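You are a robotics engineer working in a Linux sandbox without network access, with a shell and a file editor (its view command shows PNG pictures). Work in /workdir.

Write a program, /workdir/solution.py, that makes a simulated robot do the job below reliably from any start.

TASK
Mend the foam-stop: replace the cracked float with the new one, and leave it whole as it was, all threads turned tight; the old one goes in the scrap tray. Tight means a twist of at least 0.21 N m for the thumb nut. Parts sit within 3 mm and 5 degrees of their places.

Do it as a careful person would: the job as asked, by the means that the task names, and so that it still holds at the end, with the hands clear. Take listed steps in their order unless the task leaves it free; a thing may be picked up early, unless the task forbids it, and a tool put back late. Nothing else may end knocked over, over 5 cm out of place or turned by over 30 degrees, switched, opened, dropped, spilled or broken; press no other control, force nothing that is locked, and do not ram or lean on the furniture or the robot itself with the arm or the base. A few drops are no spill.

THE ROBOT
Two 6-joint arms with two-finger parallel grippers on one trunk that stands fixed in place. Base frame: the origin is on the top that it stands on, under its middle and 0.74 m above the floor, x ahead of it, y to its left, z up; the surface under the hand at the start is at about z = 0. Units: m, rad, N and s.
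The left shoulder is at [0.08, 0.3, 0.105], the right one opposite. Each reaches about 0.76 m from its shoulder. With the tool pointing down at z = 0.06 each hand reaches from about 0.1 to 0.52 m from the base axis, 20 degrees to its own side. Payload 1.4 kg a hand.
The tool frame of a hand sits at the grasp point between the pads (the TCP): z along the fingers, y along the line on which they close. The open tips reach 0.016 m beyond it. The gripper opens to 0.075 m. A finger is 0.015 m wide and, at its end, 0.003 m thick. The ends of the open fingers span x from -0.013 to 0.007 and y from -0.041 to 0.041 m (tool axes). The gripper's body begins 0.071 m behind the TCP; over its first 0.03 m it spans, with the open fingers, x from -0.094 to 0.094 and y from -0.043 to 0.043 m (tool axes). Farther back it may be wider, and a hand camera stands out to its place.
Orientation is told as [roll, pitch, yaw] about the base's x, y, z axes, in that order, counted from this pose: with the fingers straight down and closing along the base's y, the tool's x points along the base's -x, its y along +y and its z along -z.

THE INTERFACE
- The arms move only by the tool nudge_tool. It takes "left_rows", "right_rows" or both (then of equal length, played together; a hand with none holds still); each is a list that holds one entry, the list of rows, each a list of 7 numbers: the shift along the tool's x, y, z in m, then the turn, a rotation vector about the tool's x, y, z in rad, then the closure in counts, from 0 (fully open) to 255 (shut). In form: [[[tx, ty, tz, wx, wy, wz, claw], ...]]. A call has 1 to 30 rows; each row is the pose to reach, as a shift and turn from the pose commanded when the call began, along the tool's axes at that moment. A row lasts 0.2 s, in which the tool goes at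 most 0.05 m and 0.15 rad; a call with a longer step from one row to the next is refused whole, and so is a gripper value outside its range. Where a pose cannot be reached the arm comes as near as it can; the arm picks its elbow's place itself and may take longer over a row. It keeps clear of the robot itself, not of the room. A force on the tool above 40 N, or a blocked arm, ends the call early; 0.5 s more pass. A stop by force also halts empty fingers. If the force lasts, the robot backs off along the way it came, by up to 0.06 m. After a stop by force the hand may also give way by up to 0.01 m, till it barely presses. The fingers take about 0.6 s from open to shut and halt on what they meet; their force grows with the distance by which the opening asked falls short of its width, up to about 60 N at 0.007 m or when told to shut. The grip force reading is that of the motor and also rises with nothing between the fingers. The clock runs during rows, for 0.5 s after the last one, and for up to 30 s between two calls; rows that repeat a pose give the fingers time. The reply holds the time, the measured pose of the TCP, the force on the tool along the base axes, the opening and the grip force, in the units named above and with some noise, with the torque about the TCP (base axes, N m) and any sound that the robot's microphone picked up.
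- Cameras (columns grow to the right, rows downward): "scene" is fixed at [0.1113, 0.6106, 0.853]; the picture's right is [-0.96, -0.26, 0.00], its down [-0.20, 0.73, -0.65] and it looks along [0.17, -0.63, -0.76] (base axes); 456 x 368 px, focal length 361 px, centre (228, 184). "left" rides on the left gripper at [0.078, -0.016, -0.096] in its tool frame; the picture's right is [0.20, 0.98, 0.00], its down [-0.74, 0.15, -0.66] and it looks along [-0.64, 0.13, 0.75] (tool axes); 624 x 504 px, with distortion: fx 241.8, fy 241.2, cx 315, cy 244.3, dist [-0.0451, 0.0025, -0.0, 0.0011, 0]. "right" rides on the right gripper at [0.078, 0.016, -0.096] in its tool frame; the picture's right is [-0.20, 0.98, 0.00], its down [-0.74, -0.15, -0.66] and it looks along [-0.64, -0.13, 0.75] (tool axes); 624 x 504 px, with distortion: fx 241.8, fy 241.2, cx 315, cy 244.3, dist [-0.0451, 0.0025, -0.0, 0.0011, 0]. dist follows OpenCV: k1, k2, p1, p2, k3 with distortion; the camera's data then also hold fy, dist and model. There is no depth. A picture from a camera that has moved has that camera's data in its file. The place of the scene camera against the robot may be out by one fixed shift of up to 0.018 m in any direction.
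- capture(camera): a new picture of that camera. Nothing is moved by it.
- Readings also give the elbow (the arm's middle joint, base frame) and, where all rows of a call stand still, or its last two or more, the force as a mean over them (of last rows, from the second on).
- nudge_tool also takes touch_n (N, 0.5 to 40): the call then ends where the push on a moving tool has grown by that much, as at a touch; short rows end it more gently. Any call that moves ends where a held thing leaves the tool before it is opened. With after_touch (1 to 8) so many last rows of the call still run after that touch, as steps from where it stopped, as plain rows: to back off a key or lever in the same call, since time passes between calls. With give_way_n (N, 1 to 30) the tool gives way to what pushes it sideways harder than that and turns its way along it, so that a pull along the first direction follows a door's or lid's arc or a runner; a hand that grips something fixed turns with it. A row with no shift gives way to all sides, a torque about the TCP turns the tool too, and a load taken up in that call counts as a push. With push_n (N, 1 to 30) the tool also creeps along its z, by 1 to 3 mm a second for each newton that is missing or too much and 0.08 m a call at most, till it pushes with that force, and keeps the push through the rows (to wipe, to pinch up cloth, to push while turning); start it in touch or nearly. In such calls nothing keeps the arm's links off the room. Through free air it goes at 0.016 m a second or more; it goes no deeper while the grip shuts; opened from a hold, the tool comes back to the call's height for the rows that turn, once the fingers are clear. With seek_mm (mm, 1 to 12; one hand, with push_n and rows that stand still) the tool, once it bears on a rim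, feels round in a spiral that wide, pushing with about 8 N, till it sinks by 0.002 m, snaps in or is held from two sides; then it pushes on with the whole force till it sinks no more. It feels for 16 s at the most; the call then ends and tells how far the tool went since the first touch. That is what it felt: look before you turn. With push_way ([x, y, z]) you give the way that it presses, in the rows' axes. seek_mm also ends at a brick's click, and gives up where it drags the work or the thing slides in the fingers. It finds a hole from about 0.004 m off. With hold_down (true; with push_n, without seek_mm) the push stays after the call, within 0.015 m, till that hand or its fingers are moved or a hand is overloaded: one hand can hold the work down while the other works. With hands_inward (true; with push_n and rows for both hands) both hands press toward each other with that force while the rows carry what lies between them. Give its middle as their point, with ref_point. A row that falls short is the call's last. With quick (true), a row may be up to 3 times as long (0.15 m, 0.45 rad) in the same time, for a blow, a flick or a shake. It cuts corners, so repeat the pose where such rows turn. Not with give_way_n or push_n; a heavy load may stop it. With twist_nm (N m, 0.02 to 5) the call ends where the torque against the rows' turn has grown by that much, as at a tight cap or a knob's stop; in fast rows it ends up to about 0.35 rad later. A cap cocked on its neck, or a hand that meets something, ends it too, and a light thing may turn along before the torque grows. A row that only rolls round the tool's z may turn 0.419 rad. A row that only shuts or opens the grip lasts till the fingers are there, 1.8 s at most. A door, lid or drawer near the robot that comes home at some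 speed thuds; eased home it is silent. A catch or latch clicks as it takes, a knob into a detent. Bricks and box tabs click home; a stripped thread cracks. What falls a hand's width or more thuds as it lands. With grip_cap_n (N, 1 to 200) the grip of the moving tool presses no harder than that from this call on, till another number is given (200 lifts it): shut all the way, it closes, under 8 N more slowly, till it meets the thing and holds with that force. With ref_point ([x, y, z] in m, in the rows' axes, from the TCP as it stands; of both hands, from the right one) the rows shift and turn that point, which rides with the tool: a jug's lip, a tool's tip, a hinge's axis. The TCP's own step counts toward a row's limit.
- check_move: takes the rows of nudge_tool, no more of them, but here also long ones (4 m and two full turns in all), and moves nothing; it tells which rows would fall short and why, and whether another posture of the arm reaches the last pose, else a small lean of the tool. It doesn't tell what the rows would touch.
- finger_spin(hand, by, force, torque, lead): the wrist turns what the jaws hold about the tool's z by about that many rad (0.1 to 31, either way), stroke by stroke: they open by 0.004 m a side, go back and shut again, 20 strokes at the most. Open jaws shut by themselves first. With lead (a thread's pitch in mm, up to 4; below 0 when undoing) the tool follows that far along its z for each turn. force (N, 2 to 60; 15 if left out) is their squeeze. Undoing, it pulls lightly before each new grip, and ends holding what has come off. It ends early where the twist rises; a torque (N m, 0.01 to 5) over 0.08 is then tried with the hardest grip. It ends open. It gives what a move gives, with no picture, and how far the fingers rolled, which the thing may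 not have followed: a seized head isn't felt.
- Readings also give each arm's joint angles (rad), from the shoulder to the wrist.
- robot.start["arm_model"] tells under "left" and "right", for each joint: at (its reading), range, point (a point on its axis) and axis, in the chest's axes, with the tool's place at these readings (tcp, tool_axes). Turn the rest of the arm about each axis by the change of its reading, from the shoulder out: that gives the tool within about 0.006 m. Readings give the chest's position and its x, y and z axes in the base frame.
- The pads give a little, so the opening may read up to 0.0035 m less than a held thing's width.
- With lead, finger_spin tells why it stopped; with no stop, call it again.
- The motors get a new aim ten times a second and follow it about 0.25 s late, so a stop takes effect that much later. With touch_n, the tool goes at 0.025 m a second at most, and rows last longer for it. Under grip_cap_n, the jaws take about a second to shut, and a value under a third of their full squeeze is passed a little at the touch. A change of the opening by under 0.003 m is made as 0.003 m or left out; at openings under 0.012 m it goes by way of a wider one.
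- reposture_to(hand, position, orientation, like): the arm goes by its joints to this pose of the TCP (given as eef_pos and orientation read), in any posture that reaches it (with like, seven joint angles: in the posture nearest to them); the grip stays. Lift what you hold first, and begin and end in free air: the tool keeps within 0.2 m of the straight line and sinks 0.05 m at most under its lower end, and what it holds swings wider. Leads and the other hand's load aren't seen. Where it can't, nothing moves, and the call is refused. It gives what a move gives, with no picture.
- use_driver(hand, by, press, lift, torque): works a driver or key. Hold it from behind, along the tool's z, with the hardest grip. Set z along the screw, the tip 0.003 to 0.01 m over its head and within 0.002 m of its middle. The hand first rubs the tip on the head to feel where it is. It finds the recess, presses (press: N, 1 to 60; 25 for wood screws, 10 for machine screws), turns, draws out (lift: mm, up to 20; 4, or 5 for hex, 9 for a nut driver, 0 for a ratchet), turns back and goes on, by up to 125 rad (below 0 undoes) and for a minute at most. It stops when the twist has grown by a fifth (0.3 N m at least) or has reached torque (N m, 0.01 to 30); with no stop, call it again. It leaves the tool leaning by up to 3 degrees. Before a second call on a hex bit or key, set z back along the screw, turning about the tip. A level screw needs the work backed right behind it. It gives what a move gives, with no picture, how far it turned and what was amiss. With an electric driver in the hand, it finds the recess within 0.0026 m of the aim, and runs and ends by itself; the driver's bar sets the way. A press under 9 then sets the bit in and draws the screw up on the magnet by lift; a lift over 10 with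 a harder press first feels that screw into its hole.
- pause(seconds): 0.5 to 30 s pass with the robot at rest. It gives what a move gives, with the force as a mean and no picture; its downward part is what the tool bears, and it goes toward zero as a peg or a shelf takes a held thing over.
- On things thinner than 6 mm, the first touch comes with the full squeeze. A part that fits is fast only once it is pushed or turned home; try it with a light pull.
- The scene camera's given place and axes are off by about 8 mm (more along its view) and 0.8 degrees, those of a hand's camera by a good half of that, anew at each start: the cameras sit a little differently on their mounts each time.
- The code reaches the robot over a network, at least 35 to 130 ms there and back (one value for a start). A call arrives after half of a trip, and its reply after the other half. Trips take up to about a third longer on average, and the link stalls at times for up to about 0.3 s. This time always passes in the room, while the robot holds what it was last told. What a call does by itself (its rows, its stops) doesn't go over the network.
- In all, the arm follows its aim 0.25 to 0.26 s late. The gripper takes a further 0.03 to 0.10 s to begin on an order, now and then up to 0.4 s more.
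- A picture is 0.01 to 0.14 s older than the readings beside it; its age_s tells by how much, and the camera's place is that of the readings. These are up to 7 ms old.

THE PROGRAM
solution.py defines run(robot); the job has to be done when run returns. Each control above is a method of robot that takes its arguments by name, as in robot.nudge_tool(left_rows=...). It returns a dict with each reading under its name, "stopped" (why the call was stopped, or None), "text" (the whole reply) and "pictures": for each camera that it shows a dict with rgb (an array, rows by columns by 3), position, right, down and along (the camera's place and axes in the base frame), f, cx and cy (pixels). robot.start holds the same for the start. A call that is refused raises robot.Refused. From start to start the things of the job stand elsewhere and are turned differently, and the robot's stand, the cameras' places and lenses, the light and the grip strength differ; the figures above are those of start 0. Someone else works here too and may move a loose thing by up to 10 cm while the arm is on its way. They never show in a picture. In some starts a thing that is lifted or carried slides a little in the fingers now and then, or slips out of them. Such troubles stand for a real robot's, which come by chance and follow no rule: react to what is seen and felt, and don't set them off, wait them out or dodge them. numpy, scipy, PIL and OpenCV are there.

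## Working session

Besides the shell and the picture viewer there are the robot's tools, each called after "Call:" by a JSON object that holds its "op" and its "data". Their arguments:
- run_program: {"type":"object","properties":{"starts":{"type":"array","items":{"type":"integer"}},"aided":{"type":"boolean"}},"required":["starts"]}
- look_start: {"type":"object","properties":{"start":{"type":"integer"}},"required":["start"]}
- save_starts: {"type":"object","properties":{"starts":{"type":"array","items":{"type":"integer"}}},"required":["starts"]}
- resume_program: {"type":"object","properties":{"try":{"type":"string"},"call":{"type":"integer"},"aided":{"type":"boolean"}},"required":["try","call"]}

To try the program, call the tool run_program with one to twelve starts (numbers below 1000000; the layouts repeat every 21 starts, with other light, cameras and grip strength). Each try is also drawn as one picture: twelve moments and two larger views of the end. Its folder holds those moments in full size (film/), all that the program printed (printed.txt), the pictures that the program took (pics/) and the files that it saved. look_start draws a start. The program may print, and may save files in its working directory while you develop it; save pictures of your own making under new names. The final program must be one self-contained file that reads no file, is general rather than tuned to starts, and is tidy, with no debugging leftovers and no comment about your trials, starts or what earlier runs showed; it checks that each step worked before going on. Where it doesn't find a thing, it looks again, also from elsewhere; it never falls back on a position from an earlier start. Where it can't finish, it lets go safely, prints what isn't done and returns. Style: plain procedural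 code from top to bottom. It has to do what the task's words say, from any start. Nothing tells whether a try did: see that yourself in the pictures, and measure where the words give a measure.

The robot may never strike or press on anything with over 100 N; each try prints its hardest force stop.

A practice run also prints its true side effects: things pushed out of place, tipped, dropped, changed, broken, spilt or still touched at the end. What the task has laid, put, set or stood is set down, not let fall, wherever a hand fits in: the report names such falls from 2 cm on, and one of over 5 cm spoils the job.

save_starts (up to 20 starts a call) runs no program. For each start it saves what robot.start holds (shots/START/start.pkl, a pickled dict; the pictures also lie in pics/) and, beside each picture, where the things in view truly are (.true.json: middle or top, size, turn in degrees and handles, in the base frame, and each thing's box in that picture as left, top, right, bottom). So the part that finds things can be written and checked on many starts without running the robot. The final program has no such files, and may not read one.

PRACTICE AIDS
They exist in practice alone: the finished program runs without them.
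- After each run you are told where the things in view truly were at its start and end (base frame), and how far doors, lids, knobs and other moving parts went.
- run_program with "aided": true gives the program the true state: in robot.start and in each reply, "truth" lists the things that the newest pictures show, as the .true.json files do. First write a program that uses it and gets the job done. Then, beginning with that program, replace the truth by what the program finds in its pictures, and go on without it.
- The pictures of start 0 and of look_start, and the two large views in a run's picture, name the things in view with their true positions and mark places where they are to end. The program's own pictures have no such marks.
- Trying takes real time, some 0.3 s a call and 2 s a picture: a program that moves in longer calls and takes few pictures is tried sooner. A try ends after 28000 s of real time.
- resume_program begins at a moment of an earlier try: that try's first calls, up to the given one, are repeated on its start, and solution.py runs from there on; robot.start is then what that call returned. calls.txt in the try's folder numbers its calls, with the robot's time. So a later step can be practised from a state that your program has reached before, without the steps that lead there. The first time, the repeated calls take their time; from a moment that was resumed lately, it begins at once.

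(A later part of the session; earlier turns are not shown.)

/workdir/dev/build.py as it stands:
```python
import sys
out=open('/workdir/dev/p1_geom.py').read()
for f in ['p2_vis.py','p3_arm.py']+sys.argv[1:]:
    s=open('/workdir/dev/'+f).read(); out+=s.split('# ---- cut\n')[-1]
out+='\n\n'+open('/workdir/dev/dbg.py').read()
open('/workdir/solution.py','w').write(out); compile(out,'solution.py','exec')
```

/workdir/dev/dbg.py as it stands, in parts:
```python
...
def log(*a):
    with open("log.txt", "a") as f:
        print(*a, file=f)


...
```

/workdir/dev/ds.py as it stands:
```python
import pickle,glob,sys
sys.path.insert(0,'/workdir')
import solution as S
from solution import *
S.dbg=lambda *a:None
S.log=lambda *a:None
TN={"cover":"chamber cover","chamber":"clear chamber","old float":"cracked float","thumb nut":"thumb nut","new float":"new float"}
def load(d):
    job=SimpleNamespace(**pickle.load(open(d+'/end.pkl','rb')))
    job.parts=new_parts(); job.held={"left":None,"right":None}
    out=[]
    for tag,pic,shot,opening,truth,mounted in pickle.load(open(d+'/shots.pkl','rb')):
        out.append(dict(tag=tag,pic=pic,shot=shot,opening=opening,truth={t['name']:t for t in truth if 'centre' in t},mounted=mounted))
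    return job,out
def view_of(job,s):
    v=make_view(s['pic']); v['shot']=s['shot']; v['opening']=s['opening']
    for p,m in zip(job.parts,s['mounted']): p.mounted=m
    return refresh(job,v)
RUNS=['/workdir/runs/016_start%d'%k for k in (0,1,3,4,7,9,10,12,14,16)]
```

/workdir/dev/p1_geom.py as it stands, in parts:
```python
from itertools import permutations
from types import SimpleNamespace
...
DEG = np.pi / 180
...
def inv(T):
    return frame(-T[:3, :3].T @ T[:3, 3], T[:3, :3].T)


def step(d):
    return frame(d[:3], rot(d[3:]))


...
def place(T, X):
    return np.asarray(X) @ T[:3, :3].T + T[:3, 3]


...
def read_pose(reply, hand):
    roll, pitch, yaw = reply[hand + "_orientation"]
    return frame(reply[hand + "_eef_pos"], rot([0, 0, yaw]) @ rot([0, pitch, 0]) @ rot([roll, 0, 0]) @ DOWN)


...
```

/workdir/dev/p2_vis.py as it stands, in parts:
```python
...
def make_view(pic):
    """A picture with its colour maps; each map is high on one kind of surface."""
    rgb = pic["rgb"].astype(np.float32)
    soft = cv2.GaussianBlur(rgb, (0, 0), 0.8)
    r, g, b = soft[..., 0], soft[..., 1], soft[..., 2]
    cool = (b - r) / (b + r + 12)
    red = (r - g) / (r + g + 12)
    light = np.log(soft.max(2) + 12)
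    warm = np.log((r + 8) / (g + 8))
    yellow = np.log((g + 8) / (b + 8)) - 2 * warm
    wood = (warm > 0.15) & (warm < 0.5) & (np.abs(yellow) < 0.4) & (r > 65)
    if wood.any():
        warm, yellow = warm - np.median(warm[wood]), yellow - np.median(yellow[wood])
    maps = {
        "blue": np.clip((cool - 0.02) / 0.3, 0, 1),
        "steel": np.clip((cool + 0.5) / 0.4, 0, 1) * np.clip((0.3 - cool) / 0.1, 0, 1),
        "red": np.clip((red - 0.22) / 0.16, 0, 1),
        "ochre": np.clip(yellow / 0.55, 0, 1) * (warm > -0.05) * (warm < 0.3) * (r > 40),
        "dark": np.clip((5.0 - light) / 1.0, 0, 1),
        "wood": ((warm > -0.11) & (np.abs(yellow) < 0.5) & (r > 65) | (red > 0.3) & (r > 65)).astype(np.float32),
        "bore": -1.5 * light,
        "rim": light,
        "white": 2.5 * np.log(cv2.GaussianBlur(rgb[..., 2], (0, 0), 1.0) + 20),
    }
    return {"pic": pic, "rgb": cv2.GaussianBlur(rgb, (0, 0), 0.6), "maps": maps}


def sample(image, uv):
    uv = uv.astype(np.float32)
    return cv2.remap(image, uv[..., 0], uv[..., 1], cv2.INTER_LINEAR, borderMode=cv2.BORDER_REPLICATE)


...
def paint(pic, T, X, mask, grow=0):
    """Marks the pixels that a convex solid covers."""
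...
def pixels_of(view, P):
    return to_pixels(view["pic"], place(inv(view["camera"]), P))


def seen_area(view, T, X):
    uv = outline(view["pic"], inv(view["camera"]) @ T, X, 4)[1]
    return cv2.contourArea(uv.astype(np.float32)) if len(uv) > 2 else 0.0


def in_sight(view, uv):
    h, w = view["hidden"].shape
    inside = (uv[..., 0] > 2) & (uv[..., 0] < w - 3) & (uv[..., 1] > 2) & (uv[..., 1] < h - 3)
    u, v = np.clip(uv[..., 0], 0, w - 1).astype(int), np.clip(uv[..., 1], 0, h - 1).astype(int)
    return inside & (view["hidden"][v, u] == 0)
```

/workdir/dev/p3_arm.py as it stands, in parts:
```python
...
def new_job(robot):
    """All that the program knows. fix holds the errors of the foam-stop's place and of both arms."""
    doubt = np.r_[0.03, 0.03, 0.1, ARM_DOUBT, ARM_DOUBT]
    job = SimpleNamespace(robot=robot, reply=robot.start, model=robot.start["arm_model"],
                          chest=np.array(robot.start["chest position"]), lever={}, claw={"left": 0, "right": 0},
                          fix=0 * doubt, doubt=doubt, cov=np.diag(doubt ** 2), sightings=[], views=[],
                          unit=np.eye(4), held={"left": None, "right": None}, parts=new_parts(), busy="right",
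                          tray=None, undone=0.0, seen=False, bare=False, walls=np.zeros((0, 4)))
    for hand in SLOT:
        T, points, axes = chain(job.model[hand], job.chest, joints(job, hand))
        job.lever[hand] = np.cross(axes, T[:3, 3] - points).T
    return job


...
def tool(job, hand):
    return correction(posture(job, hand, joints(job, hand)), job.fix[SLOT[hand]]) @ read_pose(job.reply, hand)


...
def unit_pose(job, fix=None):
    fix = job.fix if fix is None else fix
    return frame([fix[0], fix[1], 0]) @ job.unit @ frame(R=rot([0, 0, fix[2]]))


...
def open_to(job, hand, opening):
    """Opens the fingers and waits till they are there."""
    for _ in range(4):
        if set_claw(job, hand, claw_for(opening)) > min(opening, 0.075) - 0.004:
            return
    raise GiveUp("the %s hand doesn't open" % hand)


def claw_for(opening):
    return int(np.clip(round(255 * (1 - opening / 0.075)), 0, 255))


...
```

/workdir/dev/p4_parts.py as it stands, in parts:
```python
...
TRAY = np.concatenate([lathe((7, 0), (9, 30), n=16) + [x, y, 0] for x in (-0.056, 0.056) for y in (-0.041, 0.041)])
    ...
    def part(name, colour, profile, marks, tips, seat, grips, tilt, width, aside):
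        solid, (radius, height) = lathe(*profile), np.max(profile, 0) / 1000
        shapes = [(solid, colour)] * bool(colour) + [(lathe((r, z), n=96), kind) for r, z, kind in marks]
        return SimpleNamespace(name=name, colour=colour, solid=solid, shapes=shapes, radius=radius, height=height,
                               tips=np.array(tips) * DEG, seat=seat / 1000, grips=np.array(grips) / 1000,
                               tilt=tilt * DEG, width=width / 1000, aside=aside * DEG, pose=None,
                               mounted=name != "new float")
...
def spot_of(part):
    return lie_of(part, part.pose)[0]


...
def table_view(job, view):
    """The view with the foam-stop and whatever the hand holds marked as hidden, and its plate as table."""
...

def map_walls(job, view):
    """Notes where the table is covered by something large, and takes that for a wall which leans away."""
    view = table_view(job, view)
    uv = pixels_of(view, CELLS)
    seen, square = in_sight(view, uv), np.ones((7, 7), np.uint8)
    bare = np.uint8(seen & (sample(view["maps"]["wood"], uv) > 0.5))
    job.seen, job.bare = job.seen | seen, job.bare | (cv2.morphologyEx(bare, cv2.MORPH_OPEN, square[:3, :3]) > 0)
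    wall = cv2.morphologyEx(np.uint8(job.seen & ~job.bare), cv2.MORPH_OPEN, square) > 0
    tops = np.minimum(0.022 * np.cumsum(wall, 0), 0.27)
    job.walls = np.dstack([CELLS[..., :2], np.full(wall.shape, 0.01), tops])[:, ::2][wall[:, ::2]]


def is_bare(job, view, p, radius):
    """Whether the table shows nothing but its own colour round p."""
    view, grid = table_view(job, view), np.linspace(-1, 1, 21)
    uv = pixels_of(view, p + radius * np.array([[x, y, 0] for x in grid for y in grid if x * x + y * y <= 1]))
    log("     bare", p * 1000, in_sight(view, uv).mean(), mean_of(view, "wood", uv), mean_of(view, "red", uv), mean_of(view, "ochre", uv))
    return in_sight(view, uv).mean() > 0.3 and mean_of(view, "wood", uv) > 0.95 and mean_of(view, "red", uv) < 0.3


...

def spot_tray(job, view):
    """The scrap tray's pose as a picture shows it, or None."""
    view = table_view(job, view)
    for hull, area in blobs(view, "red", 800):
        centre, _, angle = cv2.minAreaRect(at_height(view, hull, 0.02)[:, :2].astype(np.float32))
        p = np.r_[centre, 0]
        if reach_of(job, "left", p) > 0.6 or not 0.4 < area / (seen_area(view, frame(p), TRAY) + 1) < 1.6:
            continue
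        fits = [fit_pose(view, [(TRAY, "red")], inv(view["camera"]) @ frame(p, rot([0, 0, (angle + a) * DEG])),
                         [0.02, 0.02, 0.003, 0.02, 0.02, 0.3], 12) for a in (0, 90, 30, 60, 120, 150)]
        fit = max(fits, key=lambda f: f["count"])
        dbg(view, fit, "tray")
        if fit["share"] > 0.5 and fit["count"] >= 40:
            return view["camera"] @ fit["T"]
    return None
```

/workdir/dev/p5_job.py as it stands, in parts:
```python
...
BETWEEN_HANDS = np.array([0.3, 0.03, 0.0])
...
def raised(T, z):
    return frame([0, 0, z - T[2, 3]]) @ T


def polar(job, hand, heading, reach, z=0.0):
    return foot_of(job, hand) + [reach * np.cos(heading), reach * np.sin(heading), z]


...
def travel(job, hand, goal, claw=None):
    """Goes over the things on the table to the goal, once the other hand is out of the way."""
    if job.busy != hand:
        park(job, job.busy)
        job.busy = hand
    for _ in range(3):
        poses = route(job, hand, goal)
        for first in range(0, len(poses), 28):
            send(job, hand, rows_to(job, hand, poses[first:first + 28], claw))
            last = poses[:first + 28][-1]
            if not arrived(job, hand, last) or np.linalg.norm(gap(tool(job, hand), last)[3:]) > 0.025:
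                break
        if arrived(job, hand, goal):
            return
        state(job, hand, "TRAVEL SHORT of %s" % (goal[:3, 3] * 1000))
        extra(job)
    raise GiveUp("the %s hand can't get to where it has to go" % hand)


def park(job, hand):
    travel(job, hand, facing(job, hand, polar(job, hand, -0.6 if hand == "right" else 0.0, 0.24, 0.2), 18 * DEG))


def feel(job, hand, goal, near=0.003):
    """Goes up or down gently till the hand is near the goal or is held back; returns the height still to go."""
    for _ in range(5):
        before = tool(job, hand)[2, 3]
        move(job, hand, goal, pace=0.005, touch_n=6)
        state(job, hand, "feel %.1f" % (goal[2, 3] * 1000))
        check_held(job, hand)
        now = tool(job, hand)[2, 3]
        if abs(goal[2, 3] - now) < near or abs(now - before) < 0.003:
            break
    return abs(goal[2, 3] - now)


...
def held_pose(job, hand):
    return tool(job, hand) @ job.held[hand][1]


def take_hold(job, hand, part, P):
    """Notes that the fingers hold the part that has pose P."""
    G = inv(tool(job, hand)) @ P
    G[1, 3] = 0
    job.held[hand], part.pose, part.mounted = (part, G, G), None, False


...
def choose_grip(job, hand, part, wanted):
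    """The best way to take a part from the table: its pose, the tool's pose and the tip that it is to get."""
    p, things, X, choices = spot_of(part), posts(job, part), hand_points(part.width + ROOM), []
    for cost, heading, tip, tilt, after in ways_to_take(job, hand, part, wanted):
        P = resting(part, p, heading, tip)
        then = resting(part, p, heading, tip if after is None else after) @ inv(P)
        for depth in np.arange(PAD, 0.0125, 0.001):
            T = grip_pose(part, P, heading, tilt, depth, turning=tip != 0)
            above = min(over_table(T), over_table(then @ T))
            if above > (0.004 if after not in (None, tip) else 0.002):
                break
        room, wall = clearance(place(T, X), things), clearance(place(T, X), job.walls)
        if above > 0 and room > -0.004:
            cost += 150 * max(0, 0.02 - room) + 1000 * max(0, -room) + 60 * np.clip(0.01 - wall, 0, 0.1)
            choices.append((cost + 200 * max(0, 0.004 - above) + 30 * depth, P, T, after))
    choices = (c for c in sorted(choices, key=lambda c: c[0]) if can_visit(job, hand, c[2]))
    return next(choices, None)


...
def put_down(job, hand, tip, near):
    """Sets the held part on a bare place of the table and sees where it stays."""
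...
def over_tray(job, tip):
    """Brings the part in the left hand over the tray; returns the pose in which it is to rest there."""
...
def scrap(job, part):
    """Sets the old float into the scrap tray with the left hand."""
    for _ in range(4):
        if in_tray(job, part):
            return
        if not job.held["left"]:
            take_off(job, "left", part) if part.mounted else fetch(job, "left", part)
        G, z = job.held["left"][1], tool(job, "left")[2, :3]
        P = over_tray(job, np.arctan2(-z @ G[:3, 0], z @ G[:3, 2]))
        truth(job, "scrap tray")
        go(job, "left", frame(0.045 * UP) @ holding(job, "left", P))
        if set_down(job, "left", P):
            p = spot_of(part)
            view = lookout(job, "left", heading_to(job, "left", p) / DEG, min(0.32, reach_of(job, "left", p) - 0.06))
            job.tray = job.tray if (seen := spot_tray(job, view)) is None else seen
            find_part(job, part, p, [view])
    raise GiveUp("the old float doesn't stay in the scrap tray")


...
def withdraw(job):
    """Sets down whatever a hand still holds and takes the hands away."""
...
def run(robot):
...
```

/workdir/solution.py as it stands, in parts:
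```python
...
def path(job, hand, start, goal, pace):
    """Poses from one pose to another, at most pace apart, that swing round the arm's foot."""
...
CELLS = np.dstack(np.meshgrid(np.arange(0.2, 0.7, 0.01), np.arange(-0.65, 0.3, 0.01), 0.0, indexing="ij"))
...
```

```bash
    """Puts a part onto the foam-stop; one that doesn't sit right is lifted and put on again."""
    if not part.mounted:
        fetch(job, "right", part)
        thread_on(job, part)
    for _ in range(2):
        if is_seated(job, part, part.seat):
            return
        log("NOT SEATED")
        take_off(job, "right", part)
        thread_on(job, part)


def fasten(job, nut):
    """Puts the thumb nut on and turns it tight; one that doesn't run down is taken off and started again."""
    for _ in range(3):
        if job.held["right"] is None and not nut.mounted:
            fetch(job, "right", nut)
        thread_on(job, nut) if job.held["right"] else over_unit(job, "right", nut)
        turns, felt = tighten_nut(job)
        log("TWIST", felt, "turns", turns)
        if felt > LEAST_TWIST + 0.07 and (is_seated(job, nut, NUT_SEAT) or turns > THREAD_TURNS - 1):
            return
        job.undone = max(0.0, THREAD_TURNS - turns) if felt > LEAST_TWIST else THREAD_TURNS
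        undo_nut(job, nut)
    raise GiveUp("the thumb nut doesn't get tight")


def recover(job, part):
    """After a part has left the fingers: finds out whether it is on the foam-stop or where it has fallen."""
    hand = job.busy
    p = held_pose(job, hand)[:3, 3] * [1, 1, 0]
    over_rod = np.linalg.norm(p - unit_pose(job)[:3, 3]) < 0.02
    job.held[hand] = None
    open_to(job, hand, 0.075)
    job.reply = job.robot.pause(seconds=2)
    if over_rod and is_seated(job, part, part.seat):
        part.mounted = True
        return
    part.pose = None if over_rod else resting(part, p)
    if not search(job, part, p):
        if not over_rod:
            raise GiveUp("the %s fell and wasn't found" % part.name)
        part.mounted = True


def get_ready(job):
    """Finds the foam-stop, the new float and the tray, and calibrates both arms."""
    for hand in OTHER:
        p = tool(job, hand)[:3, 3] * [1, 1, 0]
        go(job, hand, facing(job, hand, p + 0.2 * UP, 14 * DEG), pace=0.02)
    find_unit(job)
    learn_arm(job, "right")
    views = job.views[::-1]
    park(job, "right")
    learn_arm(job, "left")
    find_tray(job)
    find_part(job, job.parts[4], unit_pose(job)[:3, 3], views)


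def withdraw(job):
    """Sets down whatever a hand still holds and takes the hands away."""
    hand = job.busy
    try:
        if job.held[hand]:
            put_down(job, hand, 0.0, BETWEEN_HANDS if hand == "left" else polar(job, hand, -0.5, 0.25))
    except (GiveUp, Lost, job.robot.Refused):
        pass
    try:
        job.held[hand] = None
        open_to(job, hand, 0.075)
        park(job, hand)
    except (GiveUp, job.robot.Refused):
        print("The %s hand couldn't be taken away." % hand)


def run(robot):
    job = new_job(robot)
    nut, cover, chamber, old, new = job.parts
    steps = [(remove, nut), (remove, cover), (remove, chamber), (scrap, old),
             (refit, new), (refit, chamber), (refit, cover), (fasten, nut)]
    try:
        get_ready(job)
        for _ in range(len(steps) + 8):
            do, part = steps[0]
            keep(job, "%s_%s" % (do.__name__, part.name.replace(" ", "_")))
            try:
                do(job, part)
                steps.pop(0)
            except Lost:
                recover(job, part)
            if not steps:
                break
    except (GiveUp, robot.Refused) as why:
        print("Stopped: %s." % why)
        failed(job)
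    withdraw(job)
    if steps:
        print("Not done: %s." % ", ".join("%s the %s" % (do.__name__, part.name) for do, part in steps))
    else:
        print("The new float is in, the thumb nut is tight and the old float is in the scrap tray.")
E
cat >> dbg.py <<'E'


def failed(job):
    import traceback
    log(traceback.format_exc())
    extra(job)
    keep(job, "failed")
    for c in ("scene", "right", "left"):
        r = job.robot.capture(camera=c)
        log(c, [(t["name"], t["centre"], t["tilt"]) for t in r.get("truth", []) if "centre" in t])
E
python3 build.py p4_parts.py p5_job.py; python3 -m pyflakes /workdir/solution.py 2>&1 | head
```

```text
python3.13: No module named pyflakes
```

```bash
cd /workdir/dev; python3 - <<'E'
s=open('p5_job.py').read()
s=s.replace('''        G, z = job.held["left"][1], tool(job, "left")[2, :3]
        P = over_tray(job, np.arctan2(-z @ G[:3, 0], z @ G[:3, 2]))
''','''        P = over_tray(job, held_tip(job, "left"))
''')
s=s.replace('''def take_hold(''','''def held_tip(job, hand):
    """The quarter turns from upright that the part in the hand is nearest to, as an angle."""
    P = held_pose(job, hand)
    return np.round(np.arctan2(-P[2, 0], P[2, 2]) / (np.pi / 2)) * np.pi / 2


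def take_hold(''')
s=s.replace('''    """Goes over the things on the table to the goal, once the other hand is out of the way."""
    if job.busy != hand:
        park(job, job.busy)
        job.busy = hand
''','''    """Goes over the things on the table to the goal."""
    work_with(job, hand)
''')
s=s.replace('''def feel(''','''def work_with(job, hand):
    """Takes the other hand out of the way."""
    if job.busy != hand:
        park(job, job.busy)
        job.busy = hand


def feel(''')
s=s.replace('''    p, things, X, choices = spot_of(part)''','''    work_with(job, hand)
    p, things, X, choices = spot_of(part)''')
a=s.index("def withdraw"); b=s.index("def run(")
s=s[:a]+'''def withdraw(job):
    """Sets down whatever a hand still holds and takes the hands away."""
    hand = job.busy
    with suppress(GiveUp, Lost, job.robot.Refused):
        if job.held[hand]:
            put_down(job, hand, held_tip(job, hand), BETWEEN_HANDS if hand == "left" else polar(job, hand, -0.5, 0.25))
    with suppress(Lost, job.robot.Refused):
        if job.held[hand]:
            feel(job, hand, raised(tool(job, hand), 0.01))
    job.held[hand] = None
    try:
        open_to(job, hand, 0.075)
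        park(job, job.busy)
    except (GiveUp, job.robot.Refused):
        print("The %s hand couldn't be taken away." % job.busy)


'''+s[b:]
open('p5_job.py','w').write(s)
s=open('p1_geom.py').read()
s=s.replace("from itertools","from contextlib import suppress\nfrom itertools")
open('p1_geom.py','w').write(s)
E
cat > inject.py <<'E'
# practice only: lets a held part go once, somewhere on its way
PLAN = {}
plain_send = send
def send(job, hand, rows, **options):
    if not PLAN:
        rng = np.random.default_rng(int(abs(job.robot.start["right_eef_pos"][2] * 1e5) + abs(job.robot.start["left_eef_pos"][0] * 1e4)) + SEED)
        PLAN.update(todo={n: rng.random() for n in rng.choice(WHO, HOWMANY, replace=False)}, rng=rng)
        log("INJECT PLAN", PLAN["todo"])
    held = job.held[hand]
    if held and held[0].name in PLAN["todo"] and len(rows) > 5 and not options:
        T = read_pose(job.reply, hand)
        ps = [(T @ step(np.array(r[:6])) @ held[1])[:3, 3] for r in rows]
        ok = [k for k, p in enumerate(ps) if p[2] > MINZ and np.linalg.norm(p[:2] - unit_pose(job)[:2, 3]) > MINR]
        if ok and PLAN["rng"].random() < 0.7:
            k = ok[int(PLAN["todo"].pop(held[0].name) * len(ok))]
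            c = claw_for(held[0].width + 0.012)
            plain_send(job, hand, rows[:k + 1] + [r[:6] + [c] for r in (rows[k + 1:] + [rows[-1]] * 3)[:min(3, 29 - k)]])
            log("INJECT DROP", held[0].name, ps[k] * 1000)
            return plain_send(job, hand, [[0, 0, 0, 0, 0, 0, 255]])
    return plain_send(job, hand, rows, **options)
E
python3 build.py p4_parts.py p5_job.py
```

```text
(no output)
```

Call:
{"op": "run_program", "data": {"starts": [0,16,2,11], "aided": true}}

```text
start 0: the program ran to its end; ended at 325 s after 349 calls; force stops 0; side effects: none; picture: runs/020_start0/film.png
truly, at the start (base frame, m): new float middle [0.405, -0.279, 0.02], turned 111.0 degrees; clear chamber middle [0.295, -0.152, 0.087], turned -90.0 degrees; chamber cover middle [0.295, -0.152, 0.136], turned -90.0 degrees; thumb nut middle [0.295, -0.152, 0.158], turned -90.0 degrees; cracked float middle [0.295, -0.152, 0.07], turned -90.0 degrees; scrap tray top [0.457, 0.327, 0.004], turned -115.0 degrees; scrap tray middle [0.457, 0.327, 0.015], turned -115.0 degrees; cup of pale blue paint middle [0.155, 0.128, 0.045], turned -78.0 degrees; leaflet middle [0.575, -0.016, 0.133], turned -103.0 degrees
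truly, at the end (base frame, m): new float middle [0.405, -0.279, 0.02], turned 111.0 degrees; clear chamber middle [0.431, -0.376, 0.045], turned -135.0 degrees; chamber cover middle [0.326, -0.384, 0.012], turned -141.0 degrees; thumb nut middle [0.248, -0.445, 0.01], turned -144.0 degrees; cracked float middle [0.457, 0.329, 0.024], turned -23.0 degrees; scrap tray top [0.457, 0.327, 0.004], turned -115.0 degrees; scrap tray middle [0.457, 0.327, 0.015], turned -115.0 degrees; cup of pale blue paint middle [0.155, 0.128, 0.045], turned -78.0 degrees; leaflet middle [0.575, -0.016, 0.133], turned -103.0 degrees
Stopped: the old float wasn't found.
Not done: scrap the old float, refit the new float, refit the chamber, refit the cover, fasten the thumb nut.

start 16: the program ran to its end; ended at 612 s after 1120 calls; force stops 0; side effects: none; picture: runs/020_start16/film.png
truly, at the start (base frame, m): new float middle [0.189, -0.253, 0.02], turned -115.0 degrees; clear chamber middle [0.245, -0.152, 0.087], turned -90.0 degrees; chamber cover middle [0.245, -0.152, 0.136], turned -90.0 degrees; thumb nut middle [0.245, -0.152, 0.158], turned -90.0 degrees; cracked float middle [0.245, -0.152, 0.07], turned -90.0 degrees; scrap tray top [0.423, 0.302, 0.004], turned -96.0 degrees; scrap tray middle [0.423, 0.302, 0.015], turned -96.0 degrees; leaflet middle [0.426, -0.248, 0.133], turned -93.0 degrees; cup of pale blue paint middle [0.105, 0.128, 0.045], turned -78.0 degrees
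truly, at the end (base frame, m): new float middle [0.245, -0.152, 0.07], turned -67.0 degrees; clear chamber middle [0.245, -0.151, 0.087], turned -32.0 degrees; chamber cover middle [0.245, -0.152, 0.136], turned 152.0 degrees; thumb nut middle [0.245, -0.152, 0.158], turned -74.0 degrees; cracked float middle [0.427, 0.303, 0.024], turned -21.0 degrees; scrap tray top [0.423, 0.302, 0.004], turned -96.0 degrees; scrap tray middle [0.423, 0.302, 0.015], turned -96.0 degrees; leaflet middle [0.458, -0.255, 0.133], turned -87.0 degrees; cup of pale blue paint middle [0.105, 0.128, 0.045], turned -78.0 degrees
The new float is in, the thumb nut is tight and the old float is in the scrap tray.

start 2: the program ran to its end; ended at 512 s after 485 calls; force stops 0; side effects: none; picture: runs/020_start2/film.png
truly, at the start (base frame, m): new float middle [0.363, -0.302, 0.02], turned 174.0 degrees; clear chamber middle [0.295, -0.152, 0.087], turned -90.0 degrees; chamber cover middle [0.295, -0.152, 0.136], turned -90.0 degrees; thumb nut middle [0.295, -0.152, 0.158], turned -90.0 degrees; cracked float middle [0.295, -0.152, 0.07], turned -90.0 degrees; scrap tray top [0.365, 0.315, 0.004], turned -61.0 degrees; scrap tray middle [0.365, 0.315, 0.015], turned -61.0 degrees; leaflet middle [0.534, -0.163, 0.133], turned -83.0 degrees; cup of pale blue paint middle [0.155, 0.128, 0.045], turned -78.0 degrees
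truly, at the end (base frame, m): chamber cover middle [0.295, -0.152, 0.136], turned -93.0 degrees; thumb nut middle [0.295, -0.152, 0.158], turned -173.0 degrees; cracked float middle [0.373, 0.316, 0.024], turned -24.0 degrees; scrap tray top [0.365, 0.315, 0.004], turned -61.0 degrees; scrap tray middle [0.365, 0.315, 0.015], turned -61.0 degrees; cup of pale blue paint middle [0.155, 0.128, 0.045], turned -78.0 degrees; leaflet middle [0.534, -0.163, 0.133], turned -83.0 degrees
The new float is in, the thumb nut is tight and the old float is in the scrap tray.

start 11: the program ran to its end; ended at 290 s after 333 calls; force stops 1, the hardest at 45 N; side effects: none; picture: runs/020_start11/film.png
truly, at the start (base frame, m): new float middle [0.259, -0.266, 0.02], turned 111.0 degrees; clear chamber middle [0.295, -0.152, 0.087], turned -90.0 degrees; chamber cover middle [0.295, -0.152, 0.136], turned -90.0 degrees; thumb nut middle [0.295, -0.152, 0.158], turned -90.0 degrees; cracked float middle [0.295, -0.152, 0.07], turned -90.0 degrees; scrap tray top [0.385, 0.231, 0.004], turned -109.0 degrees; scrap tray middle [0.385, 0.231, 0.015], turned -109.0 degrees; cup of pale blue paint middle [0.155, 0.128, 0.045], turned -78.0 degrees; leaflet middle [0.614, -0.012, 0.133], turned -92.0 degrees
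truly, at the end (base frame, m): new float middle [0.259, -0.266, 0.02], turned 111.0 degrees; clear chamber middle [0.358, -0.363, 0.051], turned -126.0 degrees; chamber cover middle [0.328, -0.389, 0.012], turned -143.0 degrees; thumb nut middle [0.249, -0.447, 0.01], turned -146.0 degrees; cracked float middle [0.417, -0.247, 0.017], turned -109.0 degrees; scrap tray top [0.385, 0.231, 0.004], turned -109.0 degrees; scrap tray middle [0.385, 0.231, 0.015], turned -109.0 degrees; cup of pale blue paint middle [0.155, 0.128, 0.045], turned -78.0 degrees
Stopped: the right hand can't get to where it has to go.
Not done: scrap the old float, refit the new float, refit the chamber, refit the cover, fasten the thumb nut.
```

```bash
cd /workdir/runs; for s in 16 11; do echo == $s; grep -E "GRIP|PUT|SHORT|LOST|found|seen|bare|TWIST|NOT|TEXT" 020_start$s/log.txt | cut -c1-230 | head -40; done; echo == 0; grep -B3 -A12 "TRUE scrap" 020_start0/log.txt | cut -c1-160 | head -30; ls 020_start0/*.jpg | tail -25 | xargs -n1 basename | tr '\n' ' '
```

```text
== 16
  found new float [ 188.37 -253.7     0.  ] [0. 0.]
t=142 PUT thumb nut [155.78 -85.22   0.  ] z [ 0.01  0.   -1.  ]
     bare [155.78 -85.22   0.  ] 0.7763578274760383 0.9983282 0.0 0.06493563
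  found thumb nut [156.23 -86.69   0.  ] [0. 0.]
t=284 PUT cover [ 257.29 -427.89    0.  ] z [ 0.22 -0.14 -0.97]
     bare [ 257.29 -427.89    0.  ] 0.6389776357827476 0.88569826 0.0 0.32507938
t=289 PUT cover [ 240.51 -480.21    0.  ] z [ 0.19 -0.18 -0.97]
     bare [ 240.51 -480.21    0.  ] 0.6805111821086262 0.9305861 0.0 0.25331786
t=292 PUT cover [ 294.29 -510.68    0.  ] z [ 0.17  0.2  -0.97]
     bare [ 294.29 -510.68    0.  ] 0.65814696485623 1.0 0.0 0.09278611
  found cover [ 293.59 -510.49    0.  ] [0. 0.]
t=324 PUT chamber [ 395.94 -543.83    0.  ] z [ 0.42  0.06 -0.9 ]
     bare [ 395.94 -543.83    0.  ] 0.5271565495207667 1.0 0.0 0.02781444
  found chamber [ 397.6  -543.23    0.  ] [0. 0.]
  found old float [427.31 304.24   0.  ] [0. 0.]
t=378 GRIP right new float cost 0.7 z [ 0.49 -0.09 -0.87] at [ 185.91 -253.26   35.33] after None
  seen new float [ 186.63 -253.17    0.  ] 0.0 0.0
t=406 GRIP right chamber cost 0.1 z [ 0.34 -0.25 -0.91] at [ 395.88 -541.99   79.53] after None
  seen chamber [ 396.9  -545.92    0.  ] 0.0 0.0
t=440 GRIP right cover cost 0.1 z [ 0.19 -0.17 -0.97] at [ 292.63 -509.63   21.33] after None
  seen cover [ 293.38 -511.53    0.  ] 0.0 0.0
t=469 GRIP right thumb nut cost 1.0 z [ 0.15  0.06 -0.99] at [155.5  -86.97  20.44] after None
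  seen thumb nut [157.19 -86.1    0.  ] 0.0 0.0
TWIST 0.36091741905316804 turns 5.998796652017196
== 11
  found new float [ 256.83 -265.07    0.  ] [0. 0.]
t=158 PUT thumb nut [ 242.73 -447.89    0.  ] z [ 0.01  0.01 -1.  ]
     bare [ 242.73 -447.89    0.  ] 0.6677316293929713 1.0 0.0 0.09889376
  found thumb nut [ 240.72 -446.31    0.  ] [0. 0.]
t=203 PUT cover [ 321.64 -384.98    0.  ] z [ 0.24 -0.08 -0.97]
     bare [ 321.64 -384.98    0.  ] 0.5686900958466453 1.0 0.0 0.08260053
  found cover [ 322.81 -386.06    0.  ] [0. 0.]
t=229 PUT chamber [ 375.1 -300.     0. ] z [ 0.42 -0.   -0.91]
     bare [ 375.1 -300.     0. ] 0.4728434504792332 1.0 0.0 0.024971083
  found chamber [ 372.1  -299.69    0.  ] [0. 0.]
t=264 LOST old float left [378.9  135.14 144.93] tilt 44.9 y_z -0.1 open 0.024 grip 0.1 F [1.0, -1.5, 0.9] M [-0.04, 0.03, 0.01] stopped in row 17 (left hand): the held thing left the tool; the commanded pose is now the measured o
     TEXT ['heard: thud', 'stopped in row 17 (left hand): the held thing left the tool; the commanded pose is now the measured one']
  found old float [ 402.37 -228.16    0.  ] [156.88  90.  ]
t=275 GRIP right old float cost 9.4 z [ 0.39 -0.17 -0.91] at [ 395.83 -225.37   21.03] after -1.5707963267948966
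t=280 TRAVEL SHORT of [ 395.83 -225.37   61.03] right [ 398.59 -217.33   99.11] tilt 26.0 y_z 5.9 open 0.0585 grip 0.1 F [2.0, -9.2, 24.7] M [2.03, 2.72, 0.9] None
     TEXT []
t=282 TRAVEL SHORT of [ 395.83 -225.37   61.03] right [ 389.79 -215.45   95.94] tilt 22.5 y_z 5.3 open 0.0585 grip 0.2 F [-1.0, -5.3, 8.3] M [0.85, 0.89, 0.44] stopped in row 7 (right hand): the force on the tool passed its limit 
     TEXT ['stops so far: 1, the hardest at 45 N', 'stopped in row 7 (right hand): the force on the tool passed its limit at 45 N (the readings are from after the stop); the commanded pose is now the measured one']
t=284 TRAVEL SHORT of [ 395.83 -225.37   61.03] right [ 406.12 -217.82   99.06] tilt 27.4 y_z 6.8 open 0.0585 grip 0.0 F [0.3, -7.7, 27.5] M [2.13, 3.31, 0.88] None
     TEXT ['stops so far: 1, the hardest at 45 N']
     TEXT ['stops so far: 1, the hardest at 45 N']
t=289 TRAVEL SHORT of [ 258.18 -435.51  200.  ] right [ 253.18 -428.3   190.2 ] tilt 21.8 y_z -8.5 open 0.0745 grip 0.0 F [1.1, -0.7, 0.9] M [0.0, 0.01, -0.02] None
     TEXT ['stops so far: 1, the hardest at 45 N']
== 0
t=241 feel 206.5 left [ 292.55 -147.79  206.98] tilt 45.0 y_z -0.2 open 0.0322 grip 22.5 F [-1.1, 1.6, -1.1] M [-0.03, -0.03, -0.01] None
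     TRUE cracked float [0.295, -0.151, 0.195] yaw -90.0 tilt 1
  fit 31 tray [(0.69, 143)]
     TRUE scrap tray [0.457, 0.327, 0.015] yaw -115.0 tilt 0
t=253 feel 32.9 left [451.2  328.45  35.39] tilt 45.2 y_z -0.2 open 0.0322 grip 22.4 F [-0.2, 0.8, 0.6] M [0.0, 0.0, 0.03] None
  fit 32 tray [(0.77, 117)]
  fit 33 old float [(0.39, 21)]
  fit 34 old float [(0.33, 16)]
  fit 35 old float [(0.37, 16)]
  fit 36 old float [(0.36, 14)]
  fit 37 old float [(0.47, 36)]
  fit 38 old float [(0.35, 18)]
  fit 39 old float [(0.61, 11)]
  fit 40 old float [(0.64, 9)]
  fit 41 old float [(0.24, 15)]
  fit 42 old float [(0.27, 7)]
d027_cover.jpg d028_unit.jpg d029_chamber.jpg d030_unit.jpg d031_tray.jpg d032_tray.jpg d033_old_float.jpg d034_old_float.jpg d035_old_float.jpg d036_old_float.jpg d037_old_float.jpg d038_old_float.jpg d039_old_float.jpg d040_old_float.jpg d041_old_float.jpg d042_old_float.jpg d043_old_float.jpg d044_old_float.jpg d045_old_float.jpg d046_old_float.jpg d047_old_float.jpg d048_old_float.jpg d049_old_float.jpg d050_old_float.jpg d051_old_float.jpg 
```

```bash
cd /workdir/runs; python3 - <<'E'
from PIL import Image
import glob
a=Image.open('020_start0/d033_old_float.jpg').rotate(180).crop((300,250,950,750))
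f=sorted(glob.glob('020_start11/pics/*scene.png'))[-1]
b=Image.open(f).crop((120,40,300,200)).resize((563,500),Image.BICUBIC)
f=sorted(glob.glob('020_start16/d*_thumb_nut.jpg'))[0]
c=Image.open(sorted(glob.glob('020_start16/d*_cover.jpg'))[0]).rotate(180).resize((619,500))
W=Image.new('RGB',(1840,500)); W.paste(a,(0,0)); W.paste(b,(650,0)); W.paste(c,(1220,0)); W.save('/tmp/all.png')
E
grep -n "" 020_start16/calls.txt | awk 'NR%90==0' | cut -c1-110; grep -E "TRUE (clear|cracked)" 020_start11/log.txt | tail -4
```

```text
90:90 141.6 s check_move
180:180 154.1 s check_move
270:270 166.4 s check_move
360:360 179.2 s check_move
450:450 192.3 s check_move
540:540 205.0 s check_move
630:630 217.9 s check_move
720:720 232.1 s check_move
810:810 247.8 s check_move
900:900 289.4 s capture
990:990 406.1 s nudge_tool
1080:1080 548.9 s nudge_tool
     TRUE clear chamber [0.289, -0.154, 0.217] yaw -90.0 tilt 0
     TRUE clear chamber [0.378, -0.299, 0.045] yaw -123.0 tilt 0
     TRUE cracked float [0.294, -0.152, 0.198] yaw -90.0 tilt 1
     TRUE cracked float [0.417, -0.247, 0.017] yaw -109.0 tilt 90
```

View /tmp/all.png

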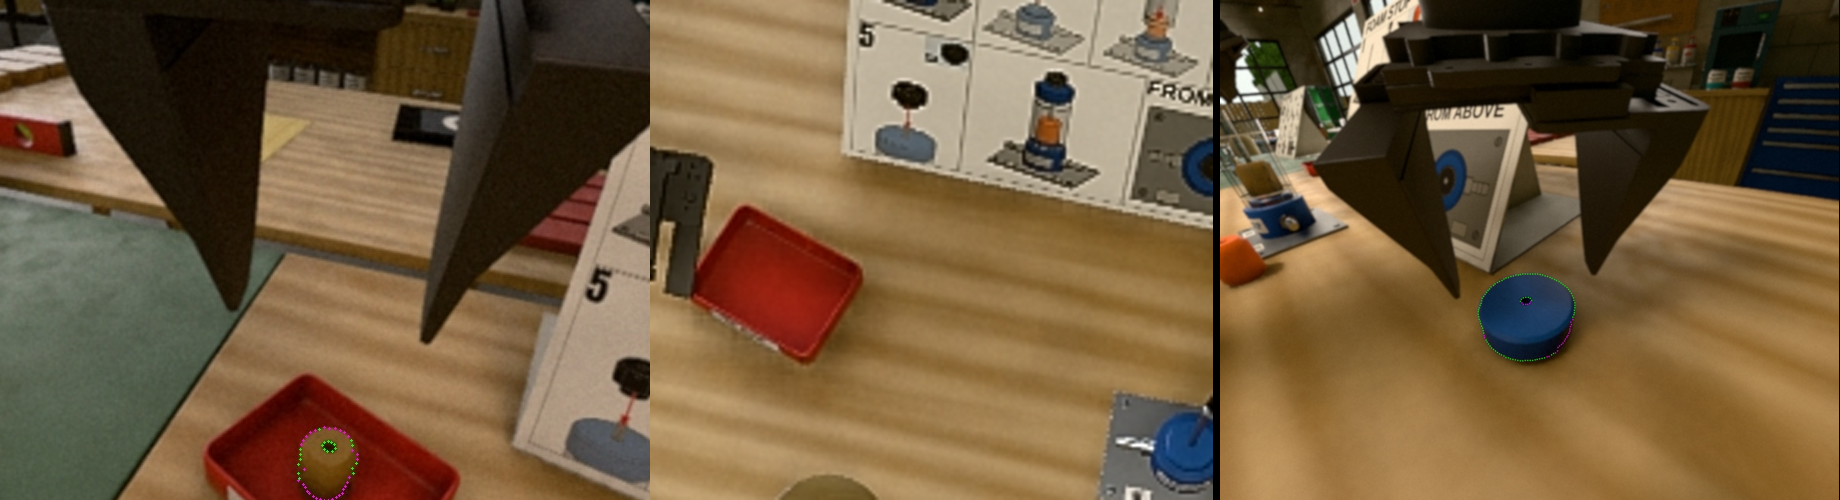

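```bash
cd /workdir/dev; cat > w1.py <<'E'
import sys; sys.path.insert(0,'/workdir')
from solution import *
ims=[]
for f in sys.argv[1:]:
    j=SimpleNamespace(**pickle.load(open('/workdir/runs/'+f+'.pkl','rb')))
    im=np.zeros(j.seen.shape+(3,),np.uint8); im[j.seen]=(90,90,200); im[j.bare]=(150,190,150)
    for x,y,r,t in j.walls: im[int(round((x-CELLS[0,0,0])*100)),int(round((y-CELLS[0,0,1])*100))]=(int(t*900),0,0)
    im=cv2.resize(im[::-1,::-1],None,fx=5,fy=5,interpolation=cv2.INTER_NEAREST); ims.append(np.pad(im,((0,6),(0,6),(0,0)),constant_values=255))
while len(ims)%3: ims.append(0*ims[0])
cv2.imwrite('/tmp/all.png',np.vstack([np.hstack(ims[k:k+3]) for k in range(0,len(ims),3)]))
E
python3 w1.py 020_start16/remove_thumb_nut 020_start16/remove_chamber 020_start16/refit_cover 020_start2/remove_thumb_nut 020_start0/remove_thumb_nut 020_start11/remove_thumb_nut; grep -l leaflet ../runs/020_start16/pics/* | head -3; ls ../runs/020_start16/pics | head -4
```

```text
000_left.json
000_left.png
000_right.json
000_right.png
```

View /tmp/all.png

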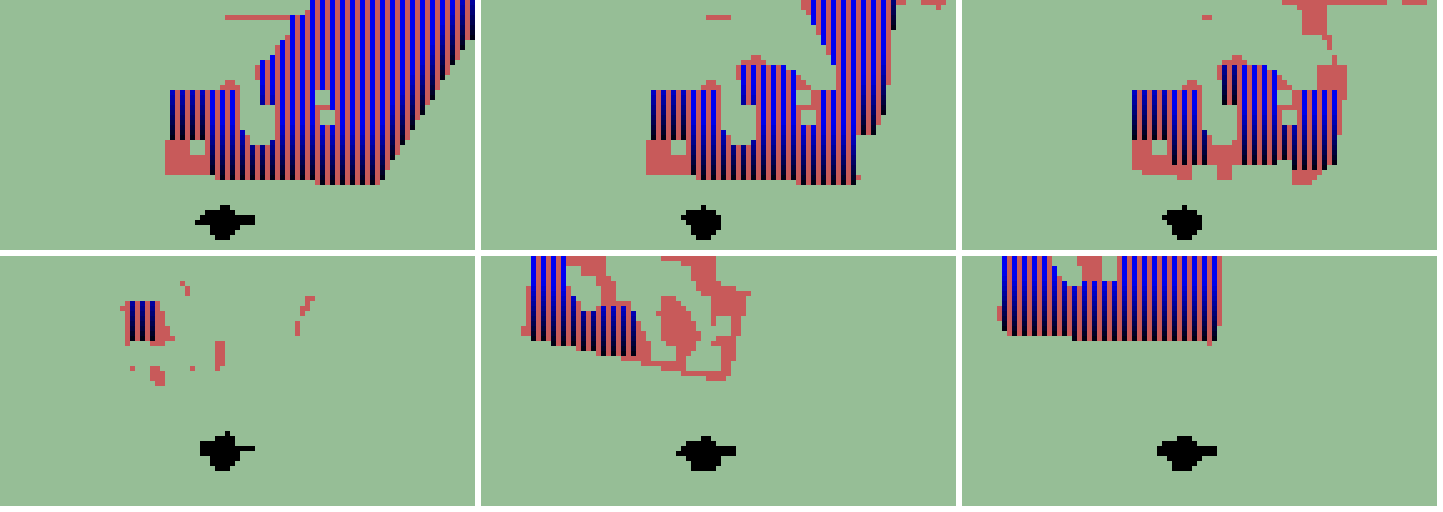

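```bash
cd /workdir/dev; python3 - <<'E'
s=open('p2_vis.py').read()
s=s.replace('''    if wood.any():
        warm, yellow = warm - np.median(warm[wood]), yellow - np.median(yellow[wood])
''','''    lit = r > 65
    if wood.any():
        warm, yellow = warm - np.median(warm[wood]), yellow - np.median(yellow[wood])
        lit |= r > 0.42 * np.median(r[wood])
''')
s=s.replace('''        "wood": ((warm > -0.11) & (np.abs(yellow) < 0.5) & (r > 65) | (red > 0.3) & (r > 65)).astype(np.float32),
''','''        "wood": (((warm > -0.11) & (np.abs(yellow) < 0.5) | (red > 0.3)) & lit).astype(np.float32),
        "tan": np.log((r + 8) / (b + 8)),
''')
open('p2_vis.py','w').write(s)
s=open('p4_parts.py').read()
a=s.index("def map_walls"); b=s.index("def is_bare")
s=s[:a]+'''def map_walls(job, view):
    """Notes where most pictures show the table covered by something large and pale, such as the leaflet,
    and takes that for a wall which leans away from the robot."""
    uv = pixels_of(view, CELLS)
    seen, tan = in_sight(table_view(job, view), uv), sample(view["maps"]["tan"], uv)
    seen &= (np.abs(place(inv(unit_pose(job)), CELLS)[..., :2]) > [0.06, 0.08]).any(2)
    if seen.any():
        job.votes = job.votes + seen * np.where(tan < 0.62 * np.percentile(tan[seen], 80), 1.0, -1.0)
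    wall = cv2.morphologyEx(np.uint8(job.votes > 0), cv2.MORPH_CLOSE, np.ones((5, 5), np.uint8))
    wall = cv2.morphologyEx(wall, cv2.MORPH_OPEN, np.ones((7, 7), np.uint8)) > 0
    tops = np.minimum(0.025 * np.cumsum(wall, 0), 0.27)
    job.walls = np.dstack([CELLS[..., :2], np.full(wall.shape, 0.01), tops])[:, ::2][wall[:, ::2]]


'''+s[b:]
s=s.replace('''def spot_tray(''','''def lies_in_tray(job, view, part):
    """Whether a picture shows something of the part's size and colour within the tray's red."""
    inner = TRAY[TRAY[:, 2] > 0.01] * [0.93, 0.91, 1]
    mask = paint(view["pic"], inv(view["camera"]) @ job.tray, inner, np.zeros_like(view["hidden"])) > 0
    mask &= (view["maps"]["red"] < 0.5) & (view["maps"]["tan"] > 0.5) & (view["hidden"] == 0)
    area = cv2.morphologyEx(np.uint8(mask), cv2.MORPH_OPEN, np.ones((5, 5), np.uint8)).sum()
    log("  in tray", area, seen_area(view, job.tray, part.solid))
    return area > 0.25 * seen_area(view, job.tray, part.solid)


def spot_tray(''')
open('p4_parts.py','w').write(s)
s=open('p3_arm.py').read()
s=s.replace("seen=False, bare=False, ","votes=np.zeros(CELLS.shape[:2]), ")
open('p3_arm.py','w').write(s)
E
python3 build.py p4_parts.py p5_job.py
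cat > w2.py <<'E'
from ds import *
ims=[]
for d in RUNS:
    j,shots=load(d); j.votes=np.zeros(CELLS.shape[:2]); L=None
    for s in shots:
        L=s['truth'].get('leaflet',L)
        if s['tag']=='out': map_walls(j,view_of(j,s))
    im=np.zeros(j.votes.shape+(3,),np.uint8); im[j.votes>0]=(90,90,200); im[j.votes<0]=(150,190,150)
    for x,y,r,t in j.walls: im[int(round((x-CELLS[0,0,0])*100)),int(round((y-CELLS[0,0,1])*100))]=(int(t*900),0,0)
    im=cv2.resize(im,None,fx=4,fy=4,interpolation=cv2.INTER_NEAREST)
    c=np.array(L['centre']); a=L['yaw']*DEG; sz=L['size']
    P=c[:2]+np.array([[sx*sz[0]/2,sy*sz[1]/2] for sx,sy in ((1,1),(1,-1),(-1,-1),(-1,1))])@np.array([[np.cos(a),np.sin(a)],[-np.sin(a),np.cos(a)]])
    cv2.polylines(im,[np.int32((P-CELLS[0,0,:2])[:,::-1]*400+2)],True,(0,255,255),1)
    ims.append(np.pad(im[::-1,::-1],((0,6),(0,6),(0,0)),constant_values=255))
print(sz)
while len(ims)%4: ims.append(0*ims[0])
cv2.imwrite('/tmp/all.png',np.vstack([np.hstack(ims[k:k+4]) for k in range(0,len(ims),4)]))
E
python3 w2.py
```

```text
Traceback (most recent call last):
  File "/workdir/dev/w2.py", line 9, in <module>
    for x,y,r,t in j.walls: im[int(round((x-CELLS[0,0,0])*100)),int(round((y-CELLS[0,0,1])*100))]=(int(t*900),0,0)
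                   ^^^^^^^
AttributeError: 'types.SimpleNamespace' object has no attribute 'walls'
```

View /tmp/all.png

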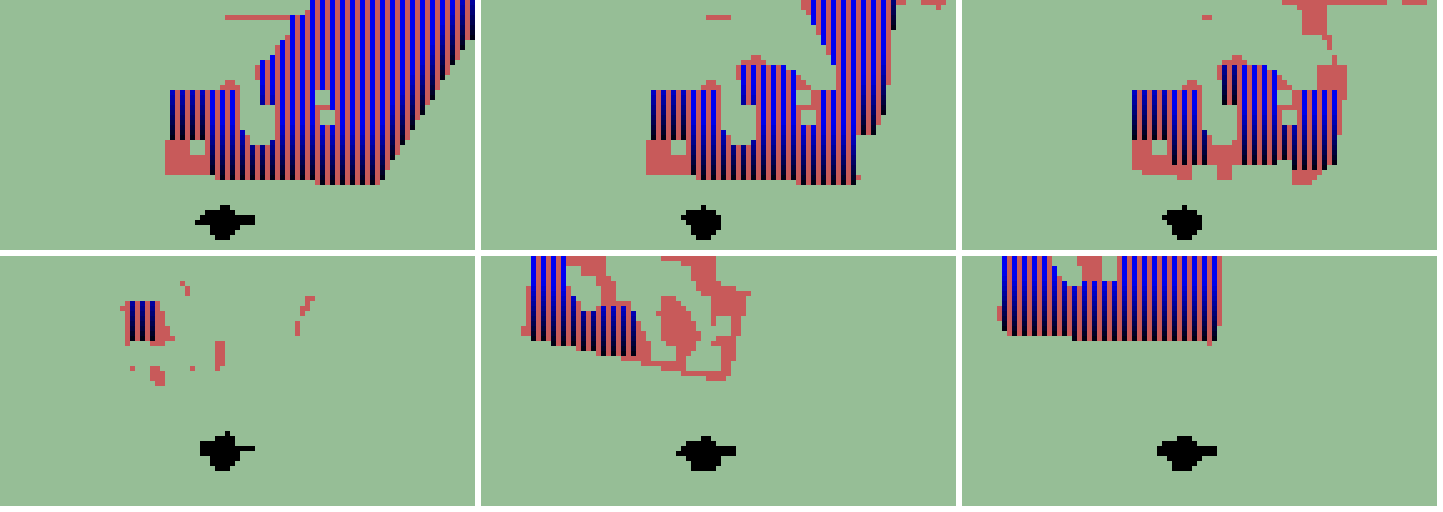

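```bash
cd /workdir/dev; sed -i 's/; L=None/; L=None; j.walls=[]/' w2.py; python3 w2.py
```

```text
[0.42, 0.193, 0.265]
```

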